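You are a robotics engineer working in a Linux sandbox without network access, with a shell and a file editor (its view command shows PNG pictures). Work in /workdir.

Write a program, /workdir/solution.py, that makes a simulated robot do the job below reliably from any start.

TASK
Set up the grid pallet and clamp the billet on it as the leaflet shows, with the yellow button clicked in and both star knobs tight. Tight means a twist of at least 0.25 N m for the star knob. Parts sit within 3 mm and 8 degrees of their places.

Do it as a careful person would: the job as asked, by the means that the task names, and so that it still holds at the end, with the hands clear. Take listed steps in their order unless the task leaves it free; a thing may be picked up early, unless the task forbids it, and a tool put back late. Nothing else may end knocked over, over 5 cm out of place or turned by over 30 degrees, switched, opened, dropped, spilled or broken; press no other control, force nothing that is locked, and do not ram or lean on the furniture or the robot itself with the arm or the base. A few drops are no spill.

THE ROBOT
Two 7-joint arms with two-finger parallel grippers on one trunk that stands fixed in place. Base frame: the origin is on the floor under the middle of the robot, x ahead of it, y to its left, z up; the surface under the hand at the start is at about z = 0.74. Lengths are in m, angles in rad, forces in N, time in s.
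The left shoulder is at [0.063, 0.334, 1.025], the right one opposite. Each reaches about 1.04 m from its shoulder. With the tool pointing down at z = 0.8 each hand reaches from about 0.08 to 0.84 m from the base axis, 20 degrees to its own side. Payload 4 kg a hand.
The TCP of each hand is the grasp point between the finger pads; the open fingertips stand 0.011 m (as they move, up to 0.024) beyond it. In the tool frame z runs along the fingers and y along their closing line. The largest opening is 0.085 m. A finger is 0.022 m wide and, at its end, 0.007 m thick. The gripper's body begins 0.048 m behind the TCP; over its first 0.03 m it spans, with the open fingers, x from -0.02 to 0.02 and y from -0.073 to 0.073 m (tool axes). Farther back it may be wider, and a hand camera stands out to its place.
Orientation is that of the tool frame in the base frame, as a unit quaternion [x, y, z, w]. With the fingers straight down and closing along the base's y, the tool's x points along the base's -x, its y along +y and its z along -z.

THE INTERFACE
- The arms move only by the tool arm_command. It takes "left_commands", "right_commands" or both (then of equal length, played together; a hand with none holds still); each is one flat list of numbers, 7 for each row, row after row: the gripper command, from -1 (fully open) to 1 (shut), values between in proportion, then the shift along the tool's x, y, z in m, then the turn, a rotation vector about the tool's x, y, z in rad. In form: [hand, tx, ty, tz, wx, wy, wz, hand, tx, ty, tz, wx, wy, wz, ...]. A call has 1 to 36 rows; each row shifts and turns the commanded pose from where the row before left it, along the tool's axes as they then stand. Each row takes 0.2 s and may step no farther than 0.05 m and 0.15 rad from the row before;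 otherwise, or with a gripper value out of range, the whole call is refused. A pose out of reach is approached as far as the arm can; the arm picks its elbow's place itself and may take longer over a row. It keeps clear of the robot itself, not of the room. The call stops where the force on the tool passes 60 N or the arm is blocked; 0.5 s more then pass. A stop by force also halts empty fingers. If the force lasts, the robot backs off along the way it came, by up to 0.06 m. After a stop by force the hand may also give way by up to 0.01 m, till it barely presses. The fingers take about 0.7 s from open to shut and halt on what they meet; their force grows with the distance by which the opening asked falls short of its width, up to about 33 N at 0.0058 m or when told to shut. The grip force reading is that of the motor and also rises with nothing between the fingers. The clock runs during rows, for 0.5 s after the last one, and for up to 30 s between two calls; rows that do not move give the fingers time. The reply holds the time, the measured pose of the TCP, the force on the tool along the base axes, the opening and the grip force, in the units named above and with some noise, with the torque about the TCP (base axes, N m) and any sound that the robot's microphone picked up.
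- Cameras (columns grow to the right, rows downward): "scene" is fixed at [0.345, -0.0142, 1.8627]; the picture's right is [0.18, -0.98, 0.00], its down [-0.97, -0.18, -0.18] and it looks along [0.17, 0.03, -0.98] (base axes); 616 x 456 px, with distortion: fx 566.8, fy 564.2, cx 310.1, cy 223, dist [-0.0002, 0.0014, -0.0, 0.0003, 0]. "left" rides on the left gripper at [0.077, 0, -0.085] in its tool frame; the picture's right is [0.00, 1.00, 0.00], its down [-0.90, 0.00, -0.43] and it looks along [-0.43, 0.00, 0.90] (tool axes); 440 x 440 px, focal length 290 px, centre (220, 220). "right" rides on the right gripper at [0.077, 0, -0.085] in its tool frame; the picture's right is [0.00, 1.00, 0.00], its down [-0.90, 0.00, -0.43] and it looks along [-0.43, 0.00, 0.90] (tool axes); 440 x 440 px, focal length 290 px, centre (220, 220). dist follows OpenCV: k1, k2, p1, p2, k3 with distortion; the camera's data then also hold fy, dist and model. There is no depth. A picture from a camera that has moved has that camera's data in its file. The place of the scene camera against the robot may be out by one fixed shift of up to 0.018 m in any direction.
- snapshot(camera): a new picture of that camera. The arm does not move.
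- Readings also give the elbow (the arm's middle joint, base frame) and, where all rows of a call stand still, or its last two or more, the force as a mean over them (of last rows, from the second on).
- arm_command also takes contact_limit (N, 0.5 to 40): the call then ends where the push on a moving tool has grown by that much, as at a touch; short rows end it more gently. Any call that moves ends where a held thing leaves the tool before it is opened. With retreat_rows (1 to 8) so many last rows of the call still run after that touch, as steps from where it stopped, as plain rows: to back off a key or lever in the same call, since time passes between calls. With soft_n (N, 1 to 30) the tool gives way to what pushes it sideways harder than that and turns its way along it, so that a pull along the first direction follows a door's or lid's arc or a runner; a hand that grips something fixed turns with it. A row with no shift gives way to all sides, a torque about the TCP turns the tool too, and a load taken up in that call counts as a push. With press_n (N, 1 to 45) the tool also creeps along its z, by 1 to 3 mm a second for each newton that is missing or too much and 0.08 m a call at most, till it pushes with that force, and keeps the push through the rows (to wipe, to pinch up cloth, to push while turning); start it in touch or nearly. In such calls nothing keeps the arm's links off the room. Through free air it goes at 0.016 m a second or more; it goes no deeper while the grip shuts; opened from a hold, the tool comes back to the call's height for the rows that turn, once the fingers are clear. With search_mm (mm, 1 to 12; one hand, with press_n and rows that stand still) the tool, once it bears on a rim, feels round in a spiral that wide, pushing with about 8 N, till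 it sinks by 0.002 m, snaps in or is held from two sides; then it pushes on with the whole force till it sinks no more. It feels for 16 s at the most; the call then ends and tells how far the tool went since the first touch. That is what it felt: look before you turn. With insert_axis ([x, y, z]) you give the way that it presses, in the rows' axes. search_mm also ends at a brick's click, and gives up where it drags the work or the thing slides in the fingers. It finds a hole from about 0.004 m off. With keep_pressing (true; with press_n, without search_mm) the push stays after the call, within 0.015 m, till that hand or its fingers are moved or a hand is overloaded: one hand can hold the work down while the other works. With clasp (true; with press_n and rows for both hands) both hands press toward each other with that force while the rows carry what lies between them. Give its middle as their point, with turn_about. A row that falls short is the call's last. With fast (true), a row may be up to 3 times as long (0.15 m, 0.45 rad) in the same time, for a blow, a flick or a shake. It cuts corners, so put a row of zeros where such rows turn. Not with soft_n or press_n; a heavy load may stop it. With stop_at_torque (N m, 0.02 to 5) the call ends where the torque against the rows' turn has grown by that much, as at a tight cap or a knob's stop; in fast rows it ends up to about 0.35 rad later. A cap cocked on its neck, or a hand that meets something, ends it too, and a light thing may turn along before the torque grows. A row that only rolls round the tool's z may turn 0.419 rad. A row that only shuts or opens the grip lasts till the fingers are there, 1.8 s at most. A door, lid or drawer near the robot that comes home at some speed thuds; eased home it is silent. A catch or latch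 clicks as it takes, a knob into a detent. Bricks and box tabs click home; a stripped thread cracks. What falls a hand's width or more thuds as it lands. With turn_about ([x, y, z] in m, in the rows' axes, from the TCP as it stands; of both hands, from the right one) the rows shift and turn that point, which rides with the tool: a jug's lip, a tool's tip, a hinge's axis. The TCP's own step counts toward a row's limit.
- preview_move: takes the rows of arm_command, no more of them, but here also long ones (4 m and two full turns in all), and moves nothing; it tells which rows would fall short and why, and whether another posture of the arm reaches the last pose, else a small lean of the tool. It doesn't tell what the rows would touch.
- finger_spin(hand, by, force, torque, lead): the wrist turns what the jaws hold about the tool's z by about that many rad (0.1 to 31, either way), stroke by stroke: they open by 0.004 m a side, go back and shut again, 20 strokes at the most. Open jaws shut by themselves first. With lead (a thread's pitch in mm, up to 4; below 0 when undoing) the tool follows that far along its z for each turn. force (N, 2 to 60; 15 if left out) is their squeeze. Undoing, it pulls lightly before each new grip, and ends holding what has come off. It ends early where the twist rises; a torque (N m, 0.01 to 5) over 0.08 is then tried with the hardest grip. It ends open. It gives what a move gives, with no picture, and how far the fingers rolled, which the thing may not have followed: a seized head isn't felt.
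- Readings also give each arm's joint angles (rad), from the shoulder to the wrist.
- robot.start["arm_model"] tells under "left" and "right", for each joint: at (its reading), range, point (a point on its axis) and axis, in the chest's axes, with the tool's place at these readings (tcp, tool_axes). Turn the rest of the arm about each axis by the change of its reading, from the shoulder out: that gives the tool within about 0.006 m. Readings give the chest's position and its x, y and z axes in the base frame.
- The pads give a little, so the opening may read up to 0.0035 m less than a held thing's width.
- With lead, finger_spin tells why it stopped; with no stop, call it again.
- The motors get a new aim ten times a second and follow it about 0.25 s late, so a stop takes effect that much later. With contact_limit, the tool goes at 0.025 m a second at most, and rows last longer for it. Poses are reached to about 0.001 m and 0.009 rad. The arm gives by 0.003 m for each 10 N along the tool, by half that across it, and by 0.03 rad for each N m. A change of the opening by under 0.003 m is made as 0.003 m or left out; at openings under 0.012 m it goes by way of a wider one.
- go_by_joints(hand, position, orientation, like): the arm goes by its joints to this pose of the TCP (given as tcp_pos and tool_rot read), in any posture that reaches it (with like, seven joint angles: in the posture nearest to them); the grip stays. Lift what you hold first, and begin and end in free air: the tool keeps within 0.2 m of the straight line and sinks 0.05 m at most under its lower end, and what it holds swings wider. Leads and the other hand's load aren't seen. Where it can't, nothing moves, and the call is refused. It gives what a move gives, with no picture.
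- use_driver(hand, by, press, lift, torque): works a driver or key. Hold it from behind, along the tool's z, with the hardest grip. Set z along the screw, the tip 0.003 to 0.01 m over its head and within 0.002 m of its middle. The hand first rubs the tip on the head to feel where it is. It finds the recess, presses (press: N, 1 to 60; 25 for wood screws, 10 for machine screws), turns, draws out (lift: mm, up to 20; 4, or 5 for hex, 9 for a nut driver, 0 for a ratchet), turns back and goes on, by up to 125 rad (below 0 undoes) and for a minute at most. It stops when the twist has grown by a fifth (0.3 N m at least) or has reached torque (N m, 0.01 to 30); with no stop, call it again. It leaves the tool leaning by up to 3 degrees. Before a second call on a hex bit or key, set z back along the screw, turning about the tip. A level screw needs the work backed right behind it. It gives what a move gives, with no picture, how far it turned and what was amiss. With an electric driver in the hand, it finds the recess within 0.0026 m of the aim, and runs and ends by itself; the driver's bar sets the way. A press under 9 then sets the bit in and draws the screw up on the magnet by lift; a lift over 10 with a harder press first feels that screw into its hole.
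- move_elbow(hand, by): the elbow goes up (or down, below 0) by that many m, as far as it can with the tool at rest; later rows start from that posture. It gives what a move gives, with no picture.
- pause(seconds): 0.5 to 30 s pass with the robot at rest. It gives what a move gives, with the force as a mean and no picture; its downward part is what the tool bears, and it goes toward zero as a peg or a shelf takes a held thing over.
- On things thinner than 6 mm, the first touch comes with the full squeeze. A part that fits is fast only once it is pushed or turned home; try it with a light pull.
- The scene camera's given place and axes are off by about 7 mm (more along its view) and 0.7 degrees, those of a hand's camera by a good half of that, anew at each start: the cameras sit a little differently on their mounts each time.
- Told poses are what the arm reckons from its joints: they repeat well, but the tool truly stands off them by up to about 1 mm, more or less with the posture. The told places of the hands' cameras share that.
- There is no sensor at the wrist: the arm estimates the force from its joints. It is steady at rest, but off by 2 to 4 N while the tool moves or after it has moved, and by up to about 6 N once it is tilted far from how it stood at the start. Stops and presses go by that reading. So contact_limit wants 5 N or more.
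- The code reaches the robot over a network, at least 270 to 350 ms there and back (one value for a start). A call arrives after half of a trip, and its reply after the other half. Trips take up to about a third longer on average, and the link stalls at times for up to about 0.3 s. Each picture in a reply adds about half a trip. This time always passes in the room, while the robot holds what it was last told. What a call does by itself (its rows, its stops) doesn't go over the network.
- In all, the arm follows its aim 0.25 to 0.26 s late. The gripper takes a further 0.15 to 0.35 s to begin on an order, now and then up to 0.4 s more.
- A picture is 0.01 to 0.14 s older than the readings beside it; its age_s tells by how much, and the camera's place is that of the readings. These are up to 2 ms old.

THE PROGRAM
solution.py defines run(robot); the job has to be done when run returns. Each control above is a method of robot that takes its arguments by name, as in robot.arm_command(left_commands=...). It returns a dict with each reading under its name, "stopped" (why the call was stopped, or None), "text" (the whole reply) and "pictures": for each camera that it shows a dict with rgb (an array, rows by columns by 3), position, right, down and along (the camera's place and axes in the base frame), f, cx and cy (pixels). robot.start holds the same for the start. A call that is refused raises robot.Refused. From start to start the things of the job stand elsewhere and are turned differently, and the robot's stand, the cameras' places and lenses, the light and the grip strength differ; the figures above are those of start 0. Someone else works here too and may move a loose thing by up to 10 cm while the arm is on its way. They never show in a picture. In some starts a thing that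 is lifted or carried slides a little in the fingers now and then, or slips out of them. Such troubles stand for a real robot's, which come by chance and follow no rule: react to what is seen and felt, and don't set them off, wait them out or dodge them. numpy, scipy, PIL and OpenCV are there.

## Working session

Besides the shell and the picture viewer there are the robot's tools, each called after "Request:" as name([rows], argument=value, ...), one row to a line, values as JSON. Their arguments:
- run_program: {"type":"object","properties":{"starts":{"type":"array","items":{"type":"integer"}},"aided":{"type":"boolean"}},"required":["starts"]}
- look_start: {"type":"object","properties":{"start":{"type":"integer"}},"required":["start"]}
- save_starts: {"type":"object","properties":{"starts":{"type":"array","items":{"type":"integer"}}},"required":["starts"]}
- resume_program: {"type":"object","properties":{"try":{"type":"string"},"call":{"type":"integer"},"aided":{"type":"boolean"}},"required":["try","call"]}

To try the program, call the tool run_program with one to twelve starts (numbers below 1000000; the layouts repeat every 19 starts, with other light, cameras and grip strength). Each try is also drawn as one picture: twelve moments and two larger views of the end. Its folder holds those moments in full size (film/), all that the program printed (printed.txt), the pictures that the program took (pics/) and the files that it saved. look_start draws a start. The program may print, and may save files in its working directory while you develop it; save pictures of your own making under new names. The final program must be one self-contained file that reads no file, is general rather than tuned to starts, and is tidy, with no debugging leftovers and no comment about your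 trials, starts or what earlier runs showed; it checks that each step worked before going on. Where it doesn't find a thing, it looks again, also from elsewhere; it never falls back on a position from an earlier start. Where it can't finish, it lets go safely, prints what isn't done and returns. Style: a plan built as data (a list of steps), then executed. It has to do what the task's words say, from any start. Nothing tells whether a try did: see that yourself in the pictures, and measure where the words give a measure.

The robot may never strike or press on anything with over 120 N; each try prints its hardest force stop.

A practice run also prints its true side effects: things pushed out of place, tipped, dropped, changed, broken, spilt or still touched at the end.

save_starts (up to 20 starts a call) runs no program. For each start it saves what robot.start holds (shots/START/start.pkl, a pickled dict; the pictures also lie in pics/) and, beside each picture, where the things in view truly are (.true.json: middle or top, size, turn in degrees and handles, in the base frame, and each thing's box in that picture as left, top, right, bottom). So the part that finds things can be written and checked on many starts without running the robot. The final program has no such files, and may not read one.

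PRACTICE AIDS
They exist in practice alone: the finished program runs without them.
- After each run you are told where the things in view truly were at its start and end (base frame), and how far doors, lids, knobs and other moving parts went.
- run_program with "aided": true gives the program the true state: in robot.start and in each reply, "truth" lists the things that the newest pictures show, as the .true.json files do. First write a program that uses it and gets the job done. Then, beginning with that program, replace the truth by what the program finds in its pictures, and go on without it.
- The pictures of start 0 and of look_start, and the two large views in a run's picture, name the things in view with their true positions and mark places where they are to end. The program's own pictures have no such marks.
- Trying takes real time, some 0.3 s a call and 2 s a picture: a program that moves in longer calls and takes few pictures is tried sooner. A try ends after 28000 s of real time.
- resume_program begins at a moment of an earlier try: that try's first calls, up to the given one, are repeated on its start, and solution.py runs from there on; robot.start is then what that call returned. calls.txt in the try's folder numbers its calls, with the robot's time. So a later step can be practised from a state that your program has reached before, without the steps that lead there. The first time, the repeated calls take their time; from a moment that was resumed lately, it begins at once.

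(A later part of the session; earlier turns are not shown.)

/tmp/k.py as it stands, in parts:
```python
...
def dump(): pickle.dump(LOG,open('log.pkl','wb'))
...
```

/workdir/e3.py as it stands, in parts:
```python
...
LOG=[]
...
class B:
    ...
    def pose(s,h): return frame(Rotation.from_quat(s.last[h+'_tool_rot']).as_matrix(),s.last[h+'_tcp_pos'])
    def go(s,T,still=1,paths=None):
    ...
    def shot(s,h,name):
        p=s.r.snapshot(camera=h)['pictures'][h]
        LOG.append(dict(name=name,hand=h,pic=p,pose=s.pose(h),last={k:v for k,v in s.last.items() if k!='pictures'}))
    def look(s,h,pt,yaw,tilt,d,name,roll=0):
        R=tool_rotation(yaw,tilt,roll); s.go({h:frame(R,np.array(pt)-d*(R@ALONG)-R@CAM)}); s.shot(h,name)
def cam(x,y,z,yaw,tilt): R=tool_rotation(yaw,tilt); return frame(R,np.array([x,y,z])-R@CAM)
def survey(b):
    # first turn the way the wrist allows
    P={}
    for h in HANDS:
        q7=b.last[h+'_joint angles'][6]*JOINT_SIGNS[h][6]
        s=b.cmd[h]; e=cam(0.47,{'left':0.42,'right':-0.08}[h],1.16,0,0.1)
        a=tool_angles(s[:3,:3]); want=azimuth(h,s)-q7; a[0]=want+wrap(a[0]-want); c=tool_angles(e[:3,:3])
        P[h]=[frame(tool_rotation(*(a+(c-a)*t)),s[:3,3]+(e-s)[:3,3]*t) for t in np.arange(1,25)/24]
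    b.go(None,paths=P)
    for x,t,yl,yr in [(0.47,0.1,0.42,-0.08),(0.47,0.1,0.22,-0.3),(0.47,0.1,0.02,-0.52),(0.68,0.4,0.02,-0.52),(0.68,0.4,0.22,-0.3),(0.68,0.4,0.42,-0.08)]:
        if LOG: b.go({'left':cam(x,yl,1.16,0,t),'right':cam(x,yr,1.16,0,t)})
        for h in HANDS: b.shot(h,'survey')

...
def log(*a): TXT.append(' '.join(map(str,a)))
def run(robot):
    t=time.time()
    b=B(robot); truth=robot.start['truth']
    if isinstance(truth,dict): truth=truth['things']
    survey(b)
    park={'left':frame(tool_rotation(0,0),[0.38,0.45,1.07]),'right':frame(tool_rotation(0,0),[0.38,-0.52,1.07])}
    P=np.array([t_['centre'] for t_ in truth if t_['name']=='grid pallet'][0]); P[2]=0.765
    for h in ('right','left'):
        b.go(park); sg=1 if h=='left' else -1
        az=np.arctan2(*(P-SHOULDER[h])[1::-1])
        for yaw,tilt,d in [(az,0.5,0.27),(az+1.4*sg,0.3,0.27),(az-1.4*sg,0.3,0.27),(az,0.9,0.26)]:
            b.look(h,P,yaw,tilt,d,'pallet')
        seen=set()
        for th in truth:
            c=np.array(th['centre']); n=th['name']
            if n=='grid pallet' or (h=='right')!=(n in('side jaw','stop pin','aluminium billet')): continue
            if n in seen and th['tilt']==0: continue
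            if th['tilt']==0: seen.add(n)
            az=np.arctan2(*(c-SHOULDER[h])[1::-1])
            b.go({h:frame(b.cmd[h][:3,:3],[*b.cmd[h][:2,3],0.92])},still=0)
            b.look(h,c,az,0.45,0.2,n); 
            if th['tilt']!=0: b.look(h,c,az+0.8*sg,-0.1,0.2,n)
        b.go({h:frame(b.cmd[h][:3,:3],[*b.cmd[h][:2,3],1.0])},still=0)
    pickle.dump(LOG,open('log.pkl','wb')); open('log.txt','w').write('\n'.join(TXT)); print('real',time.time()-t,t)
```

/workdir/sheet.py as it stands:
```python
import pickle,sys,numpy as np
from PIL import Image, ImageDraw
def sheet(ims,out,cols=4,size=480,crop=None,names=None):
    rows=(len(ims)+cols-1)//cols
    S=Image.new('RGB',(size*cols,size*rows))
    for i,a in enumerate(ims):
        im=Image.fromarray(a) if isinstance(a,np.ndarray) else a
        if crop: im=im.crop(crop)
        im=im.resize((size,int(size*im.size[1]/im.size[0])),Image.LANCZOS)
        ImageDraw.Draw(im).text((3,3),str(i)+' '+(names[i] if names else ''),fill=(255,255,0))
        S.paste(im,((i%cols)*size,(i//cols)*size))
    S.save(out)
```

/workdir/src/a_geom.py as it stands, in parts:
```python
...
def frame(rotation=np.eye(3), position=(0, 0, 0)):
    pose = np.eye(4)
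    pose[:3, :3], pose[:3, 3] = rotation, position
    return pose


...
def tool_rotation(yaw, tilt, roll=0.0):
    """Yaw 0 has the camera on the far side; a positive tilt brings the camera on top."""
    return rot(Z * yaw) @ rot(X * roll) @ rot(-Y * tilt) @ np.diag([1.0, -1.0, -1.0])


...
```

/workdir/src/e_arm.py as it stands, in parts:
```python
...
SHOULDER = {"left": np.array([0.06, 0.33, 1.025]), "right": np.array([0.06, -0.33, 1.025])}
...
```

```bash
cd /workdir; python3 - <<'EOF'
s=open('e3.py').read()
s=s.replace("[(0.47,0.1,0.42,-0.08),(0.47,0.1,0.22,-0.3),(0.47,0.1,0.02,-0.52),(0.68,0.4,0.02,-0.52),(0.68,0.4,0.22,-0.3),(0.68,0.4,0.42,-0.08)]","[(0.5,0.3,0.42,-0.08),(0.5,0.3,0.22,-0.3),(0.5,0.3,0.02,-0.52),(0.7,0.42,0.02,-0.52),(0.7,0.42,0.22,-0.3),(0.7,0.42,0.42,-0.08)]").replace("cam(0.47,{'left':0.42,'right':-0.08}[h],1.16,0,0.1)","cam(0.5,{'left':0.42,'right':-0.08}[h],1.16,0,0.3)")
a=s.index("        seen=set()"); b=s.index("        b.go({h:frame(b.cmd[h][:3,:3],[*b.cmd[h][:2,3],1.0])}")
s=s[:a]+'''        if abs(P[0]-0.57)>0.002: continue
        items={'right':[('side jaw',[0.363,-0.151,0.755]),('button',[0.615,-0.18,0.75]),('stop pin',[0.582,-0.419,0.76]),('knob',[0.345,-0.345,0.75])],
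               'left':[('strap clamp',[0.567,0.435,0.747]),('rest pad',[0.444,0.309,0.751]),('lying',[0.463,0.16,0.75])]}[h]
        for n,c in items:
            c=np.array(c); az=np.arctan2(*(c-SHOULDER[h])[1::-1])
            for yaw,tilt,d in [(az,0.1,0.15),(az+1.3,-0.55,0.16),(az-1.3,-0.55,0.16)]:
                b.go({h:frame(b.cmd[h][:3,:3],[*b.cmd[h][:2,3],0.87])},still=0)
                b.look(h,c+[0,0,0.005],yaw,tilt,d,n)
'''+s[b:]
s=s.replace("    pickle.dump(LOG","""    if abs(P[0]-0.57)<0.002:
        b.go(park); G=np.array([0.5,-0.1,0.93])
        b.go({'right':frame(tool_rotation(0,0),G)})
        b.look('left',G+[0,0,0.05],1.57,-1.0,0.26,'side'); LOG[-1]['other']=b.pose('right')
        for g in (-1,0,0.55):
            b.g['right']=g; b.go({'right':frame(tool_rotation(-1.57,0),G)},still=6); b.shot('left','front'); LOG[-1]['other']=b.pose('right'); b.shot('right','own')
    pickle.dump(LOG""")
open('e4.py','w').write(s)
EOF
cat src/a_geom.py src/e_arm.py e4.py > solution.py
```

```text
(no output)
```

Request:
run_program(starts=[0,17,18], aided=true)

```text
start 0: the program ran to its end; ended at 210 s after 114 calls; force stops 0; side effects: none; picture: runs/009_start0/film.png
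truly, at the start (base frame, m): grid pallet middle [0.57, 0.009, 0.788], turned -105.0 degrees; rest pad middle [0.444, 0.309, 0.751], turned -152.0 degrees; rest pad middle [0.385, 0.203, 0.751], turned 70.0 degrees; rest pad middle [0.391, 0.249, 0.751], turned -21.0 degrees; rest pad middle [0.393, 0.394, 0.751], turned 76.0 degrees; stop pin middle [0.581, -0.217, 0.76], turned 178.0 degrees; stop pin middle [0.719, -0.412, 0.76], turned 161.0 degrees; stop pin middle [0.582, -0.419, 0.76], turned -60.0 degrees; heel post middle [0.463, 0.148, 0.749], turned 9.0 degrees; heel post middle [0.46, 0.418, 0.764], turned -143.0 degrees; aluminium billet middle [0.403, -0.045, 0.752], turned -93.0 degrees; side jaw middle [0.363, -0.151, 0.755], turned 7.0 degrees; strap clamp middle [0.661, 0.434, 0.747], turned 143.0 degrees; thick washer middle [0.381, 0.06, 0.744], turned 60.0 degrees; strap clamp middle [0.567, 0.435, 0.747], turned -175.0 degrees; thick washer middle [0.46, 0.182, 0.744], turned 54.0 degrees
truly, at the end (base frame, m): grid pallet middle [0.57, 0.009, 0.788], turned -105.0 degrees; rest pad middle [0.444, 0.309, 0.751], turned -152.0 degrees; rest pad middle [0.385, 0.203, 0.751], turned 70.0 degrees; rest pad middle [0.391, 0.249, 0.751], turned -21.0 degrees; rest pad middle [0.393, 0.394, 0.751], turned 76.0 degrees; stop pin middle [0.581, -0.217, 0.76], turned 178.0 degrees; stop pin middle [0.719, -0.412, 0.76], turned 161.0 degrees; stop pin middle [0.582, -0.419, 0.76], turned -60.0 degrees; heel post middle [0.463, 0.148, 0.749], turned 9.0 degrees; heel post middle [0.46, 0.418, 0.764], turned -143.0 degrees; aluminium billet middle [0.403, -0.045, 0.752], turned -93.0 degrees; side jaw middle [0.363, -0.151, 0.755], turned 7.0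 degrees; strap clamp middle [0.661, 0.434, 0.747], turned 143.0 degrees; thick washer middle [0.381, 0.06, 0.744], turned 60.0 degrees; thick washer middle [0.46, 0.182, 0.744], turned 54.0 degrees; star knob middle [0.802, -0.284, 0.751], turned 90.0 degrees
real 256.7859585285187 1798130125.4786747

start 17: the program ran to its end; ended at 66 s after 36 calls; force stops 0; side effects: none; picture: runs/009_start17/film.png
truly, at the start (base frame, m): grid pallet middle [0.671, -0.089, 0.788], turned 74.0 degrees; rest pad middle [0.763, 0.31, 0.751], turned 172.0 degrees; rest pad middle [0.761, 0.069, 0.751], turned 73.0 degrees; rest pad middle [0.395, 0.08, 0.751], turned -87.0 degrees; rest pad middle [0.517, 0.197, 0.751], turned 53.0 degrees; stop pin middle [0.747, -0.38, 0.76], turned 45.0 degrees; stop pin middle [0.584, -0.439, 0.76], turned -169.0 degrees; stop pin middle [0.734, -0.262, 0.76], turned 61.0 degrees; heel post middle [0.558, 0.335, 0.764], turned -76.0 degrees; heel post middle [0.755, 0.223, 0.764], turned 26.0 degrees; aluminium billet middle [0.496, -0.136, 0.752], turned 71.0 degrees; side jaw middle [0.477, -0.344, 0.755], turned 129.0 degrees; strap clamp middle [0.475, 0.071, 0.747], turned -37.0 degrees; thick washer middle [0.629, 0.353, 0.744], turned -82.0 degrees; strap clamp middle [0.494, 0.301, 0.747], turned 106.0 degrees; thick washer middle [0.813, 0.143, 0.744], turned 168.0 degrees
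truly, at the end (base frame, m): grid pallet middle [0.671, -0.089, 0.788], turned 74.0 degrees; rest pad middle [0.763, 0.31, 0.751], turned 172.0 degrees; rest pad middle [0.761, 0.069, 0.751], turned 73.0 degrees; rest pad middle [0.395, 0.08, 0.751], turned -87.0 degrees; stop pin middle [0.747, -0.38, 0.76], turned 45.0 degrees; stop pin middle [0.584, -0.439, 0.76], turned -169.0 degrees; stop pin middle [0.734, -0.262, 0.76], turned 61.0 degrees; heel post middle [0.558, 0.335, 0.764], turned -76.0 degrees; heel post middle [0.755, 0.223, 0.764], turned 26.0 degrees; aluminium billet middle [0.496, -0.136, 0.752], turned 71.0 degrees; side jaw middle [0.477, -0.344, 0.755], turned 129.0 degrees; strap clamp middle [0.475, 0.071, 0.747], turned -37.0 degrees; thick washer middle [0.629, 0.353, 0.744], turned -82.0 degrees; strap clamp middle [0.494, 0.301, 0.747], turned 106.0 degrees; thick washer middle [0.813, 0.143, 0.744], turned 168.0 degrees; star knob middle [0.417, -0.308, 0.751], turned 170.0 degrees
real 86.39943265914917 1798130124.835082

start 18: the program ran to its end; ended at 66 s after 36 calls; force stops 0; side effects: none; picture: runs/009_start18/film.png
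truly, at the start (base frame, m): grid pallet middle [0.629, -0.03, 0.788], turned -90.0 degrees; rest pad middle [0.671, 0.128, 0.751], turned -112.0 degrees; rest pad middle [0.759, 0.256, 0.751], turned -71.0 degrees; rest pad middle [0.488, 0.293, 0.751], turned 117.0 degrees; rest pad middle [0.401, 0.11, 0.751], turned 148.0 degrees; stop pin middle [0.759, 0.055, 0.76], turned 74.0 degrees; stop pin middle [0.689, -0.182, 0.76], turned 141.0 degrees; stop pin middle [0.736, -0.343, 0.76], turned 134.0 degrees; heel post middle [0.508, 0.152, 0.764], turned 39.0 degrees; heel post middle [0.567, 0.289, 0.764], turned -178.0 degrees; aluminium billet middle [0.464, -0.102, 0.752], turned 120.0 degrees; side jaw middle [0.549, -0.308, 0.755], turned 117.0 degrees; strap clamp middle [0.767, 0.35, 0.747], turned -168.0 degrees; thick washer middle [0.431, 0.026, 0.744], turned -151.0 degrees; strap clamp middle [0.542, 0.286, 0.747], turned 118.0 degrees; thick washer middle [0.469, 0.218, 0.744], turned 81.0 degrees
truly, at the end (base frame, m): grid pallet middle [0.629, -0.03, 0.788], turned -90.0 degrees; rest pad middle [0.671, 0.128, 0.751], turned -112.0 degrees; rest pad middle [0.759, 0.256, 0.751], turned -71.0 degrees; rest pad middle [0.488, 0.293, 0.751], turned 117.0 degrees; stop pin middle [0.759, 0.055, 0.76], turned 74.0 degrees; stop pin middle [0.689, -0.182, 0.76], turned 141.0 degrees; stop pin middle [0.736, -0.343, 0.76], turned 134.0 degrees; heel post middle [0.508, 0.152, 0.764], turned 39.0 degrees; heel post middle [0.567, 0.289, 0.764], turned -178.0 degrees; aluminium billet middle [0.464, -0.102, 0.752], turned 120.0 degrees; side jaw middle [0.549, -0.308, 0.755], turned 117.0 degrees; strap clamp middle [0.767, 0.35, 0.747], turned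 -168.0 degrees; strap clamp middle [0.542, 0.286, 0.747], turned 118.0 degrees; thick washer middle [0.469, 0.218, 0.744], turned 81.0 degrees; star knob middle [0.784, -0.166, 0.751], turned -92.0 degrees; star knob middle [0.62, -0.427, 0.751], turned 123.0 degrees
real 84.94573044776917 1798130127.2110655
```

```bash
cd /workdir; grep -B1 -hv "^left\|^right" runs/009*/log.txt | grep "^left\|^right" | cut -c1-200; python3 -c "
from sheet import *
L=pickle.load(open('runs/009_start0/log.pkl','rb'))
L=[l for l in L if l['name'] not in('survey','pallet')]
sheet([l['pic']['rgb'] for l in L],'v/a.png',6,330,crop=(100,100,340,340),names=[l['name'] for l in L])"
```

```text
right 12 [ -9.7 -13.5  29.5] [ 0.317 -0.117 -0.646] None 70.9 [-0.058, 1.515, -1.84, 1.051, -1.497, -2.047, 3.058]
right 12 [-13.1  -6.7  19. ] [ 0.191 -0.164 -0.502] None 85.6 [-0.518, 1.471, -1.723, 1.206, -1.634, -2.047, 3.06]
left 12 [-4.8  4.5 -1.1] [ 0.008 -0.018 -0.135] None 55.9 [0.737, 1.29, -0.354, 0.044, 0.67, 1.744, -1.349]
left 21 [-2.9 -0.1 -0.4] [-0.008 -0.008  0.197] None 61.7 [0.445, 1.292, -0.934, 0.082, 0.625, 1.7, 1.241]
```

View /workdir/v/a.png

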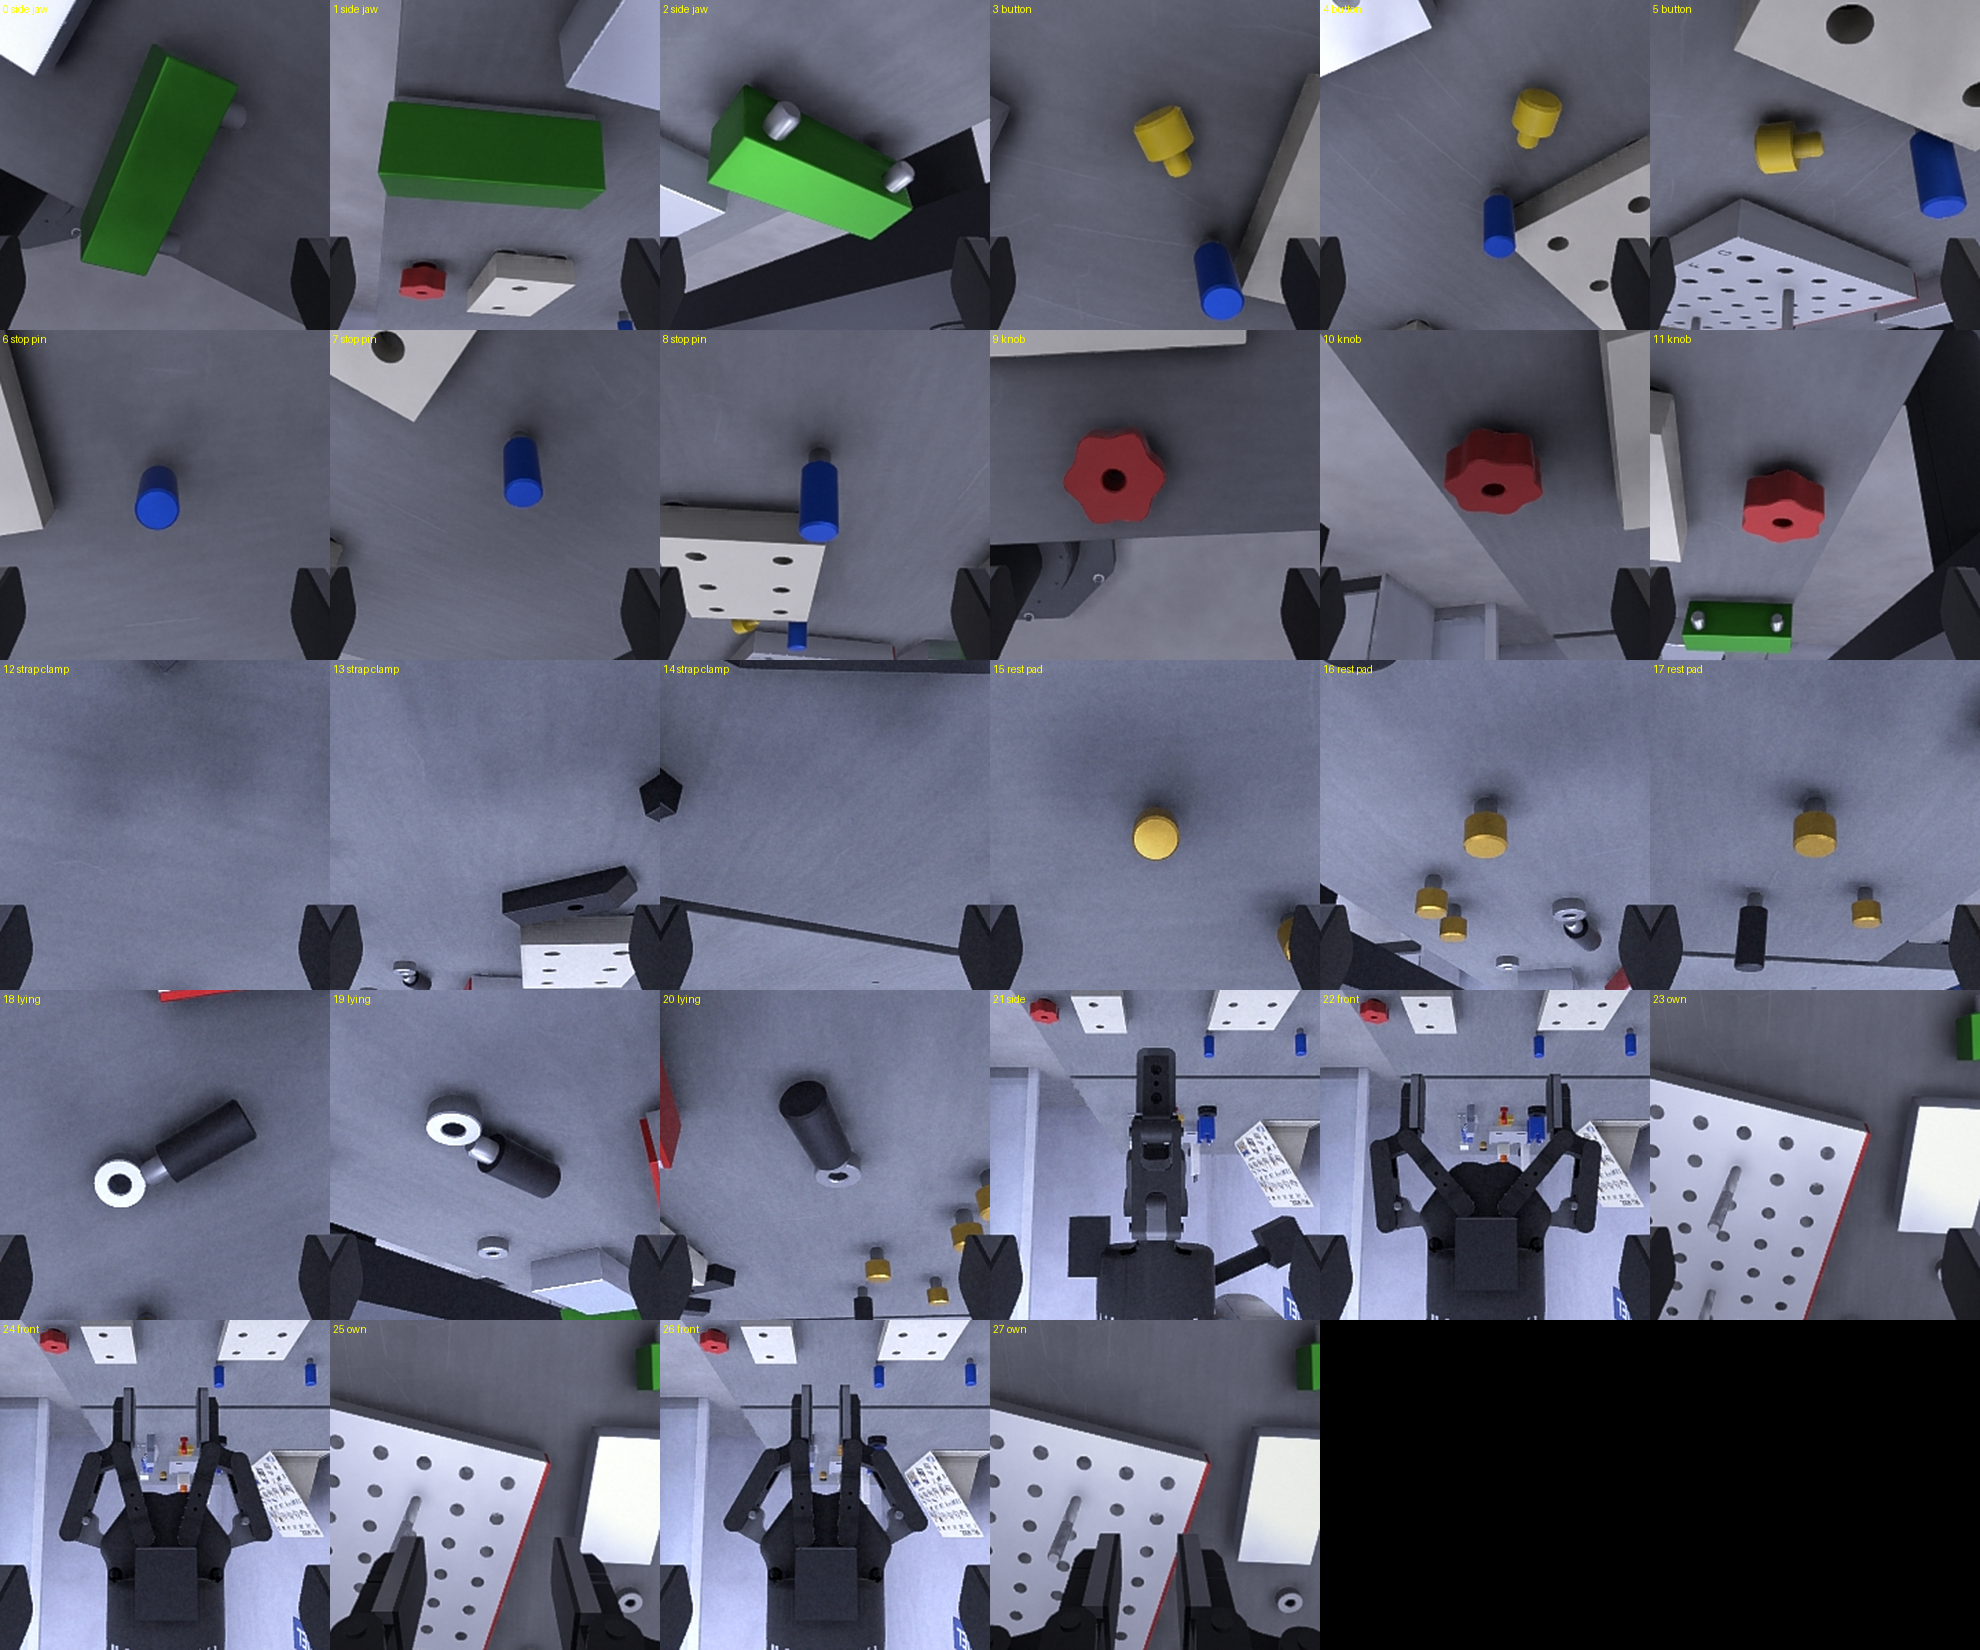

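```bash
cd /workdir; ls; ls src runs; cat src/a_geom.py src/e_arm.py
```

```text
base.py
cal0.npy
cal0.py
e1.py
e2.py
e3.py
e4.py
k0.py
kin.py
pics
runs
sheet.py
shots
solution.py
src
start0
tri.py
v
runs:
002_start16
003_start0
004_start0
005_start0
006_start0
007_start1
007_start2
007_start3
007_start4
008_start10
008_start11
008_start12
008_start13
008_start14
008_start15
008_start16
008_start5
008_start6
008_start7
008_start8
008_start9
009_start0
009_start17
009_start18

src:
a_geom.py
e_arm.py
"""Sets up the grid pallet and clamps the billet on it, as the leaflet shows.

The hand cameras find the parts by fitting their shapes to the pictures. Each
step of PLAN is then done by one or more pick-and-place hops, which are checked
for reach and clearance beforehand and by a look afterwards.
"""
from dataclasses import dataclass, field

import cv2
import numpy as np
from scipy.optimize import least_squares
from scipy.spatial import ConvexHull
from scipy.spatial.transform import Rotation

MM = 0.001
X, Y, Z = np.eye(3)
HANDS = ("left", "right")
TABLE_Z = 0.74


# ---------------------------------------------------------------- geometry

def unit(v):
    return v / np.maximum(np.linalg.norm(v, axis=-1, keepdims=True), 1e-12)


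def wrap(angle):
    return (angle + np.pi) % (2 * np.pi) - np.pi


def rot(vector):
    return Rotation.from_rotvec(vector).as_matrix()


def rotvec(matrix):
    return Rotation.from_matrix(matrix).as_rotvec()


def angle_between(a, b):
    return float(np.arccos(np.clip(unit(a) @ unit(b), -1, 1)))


def turn_onto(a, b):
    """The least rotation that takes direction a to direction b."""
    axis = np.cross(a, b)
    if np.linalg.norm(axis) < 1e-9:
        axis = np.cross(a, Y if abs(a[1]) < 0.9 else X)
    return rot(unit(axis) * angle_between(a, b))


def frame(rotation=np.eye(3), position=(0, 0, 0)):
    pose = np.eye(4)
    pose[:3, :3], pose[:3, 3] = rotation, position
    return pose


def flat(x, y, z, yaw=0.0):
    return frame(rot(Z * yaw), (x, y, z))


def twist(v):
    return frame(rot(v[3:6]), v[:3])


def inv(pose):
    return frame(pose[:3, :3].T, -pose[:3, :3].T @ pose[:3, 3])


def apply(pose, points):
    return points @ pose[:3, :3].T + pose[:3, 3]


def shifted(pose, shift):
    return frame(pose[:3, :3], pose[:3, 3] + shift)


def yaw_of(pose):
    return float(np.arctan2(pose[1, 0], pose[0, 0]))


def tool_rotation(yaw, tilt, roll=0.0):
    """Yaw 0 has the camera on the far side; a positive tilt brings the camera on top."""
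    return rot(Z * yaw) @ rot(X * roll) @ rot(-Y * tilt) @ np.diag([1.0, -1.0, -1.0])


def tool_angles(rotation):
    yaw, roll, pitch = Rotation.from_matrix(rotation @ np.diag([1.0, -1.0, -1.0])).as_euler("ZXY")
    return np.array([yaw, -pitch, roll])


# ---------------------------------------------------------------- arms

SHOULDER = {"left": np.array([0.06, 0.33, 1.025]), "right": np.array([0.06, -0.33, 1.025])}
JOINT_SIGNS = {"left": np.array([-1, 1, 1, 1, 1, 1, 1]), "right": np.array([1, 1, -1, 1, -1, 1, -1])}
UPPER_ARM, FOREARM, WRIST_TO_TCP = 0.4208, 0.3143, 0.3095
FULL_OPENING = 0.085
MAX_ROWS = 36


def azimuth(hand, pose):
    wrist = pose[:3, 3] - WRIST_TO_TCP * pose[:3, 2] - SHOULDER[hand]
    return float(np.arctan2(wrist[1], wrist[0]))


def path_between(hand, start, end, step=0.048, turn=0.14, count=None):
    """Poses along a straight line; the yaw goes round the way that the wrist allows."""
    a, b = tool_angles(start[:3, :3]), tool_angles(end[:3, :3])
    if abs(wrap(b[0] - a[0])) < 0.3:
        b[0] = a[0] + wrap(b[0] - a[0])
    else:
        for angles, pose in ((a, start), (b, end)):
            angles[0] = azimuth(hand, pose) + wrap(angles[0] - azimuth(hand, pose))
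    shift = end[:3, 3] - start[:3, 3]
    swing = np.hypot(abs(b[0] - a[0]) + abs(b[2] - a[2]), b[1] - a[1])
    count = count or int(np.ceil(max(np.linalg.norm(shift) / step, swing / turn, 1e-6)))
    return [frame(tool_rotation(*(a + (b - a) * t)), start[:3, 3] + shift * t)
            for t in np.arange(1, count + 1) / count]


def rows_along(start, poses, grip):
    rows = []
    for pose in poses:
        step = inv(start) @ pose
        rows += [grip, *step[:3, 3], *rotvec(step[:3, :3])]
        start = pose
    return [float(value) for value in rows]
```

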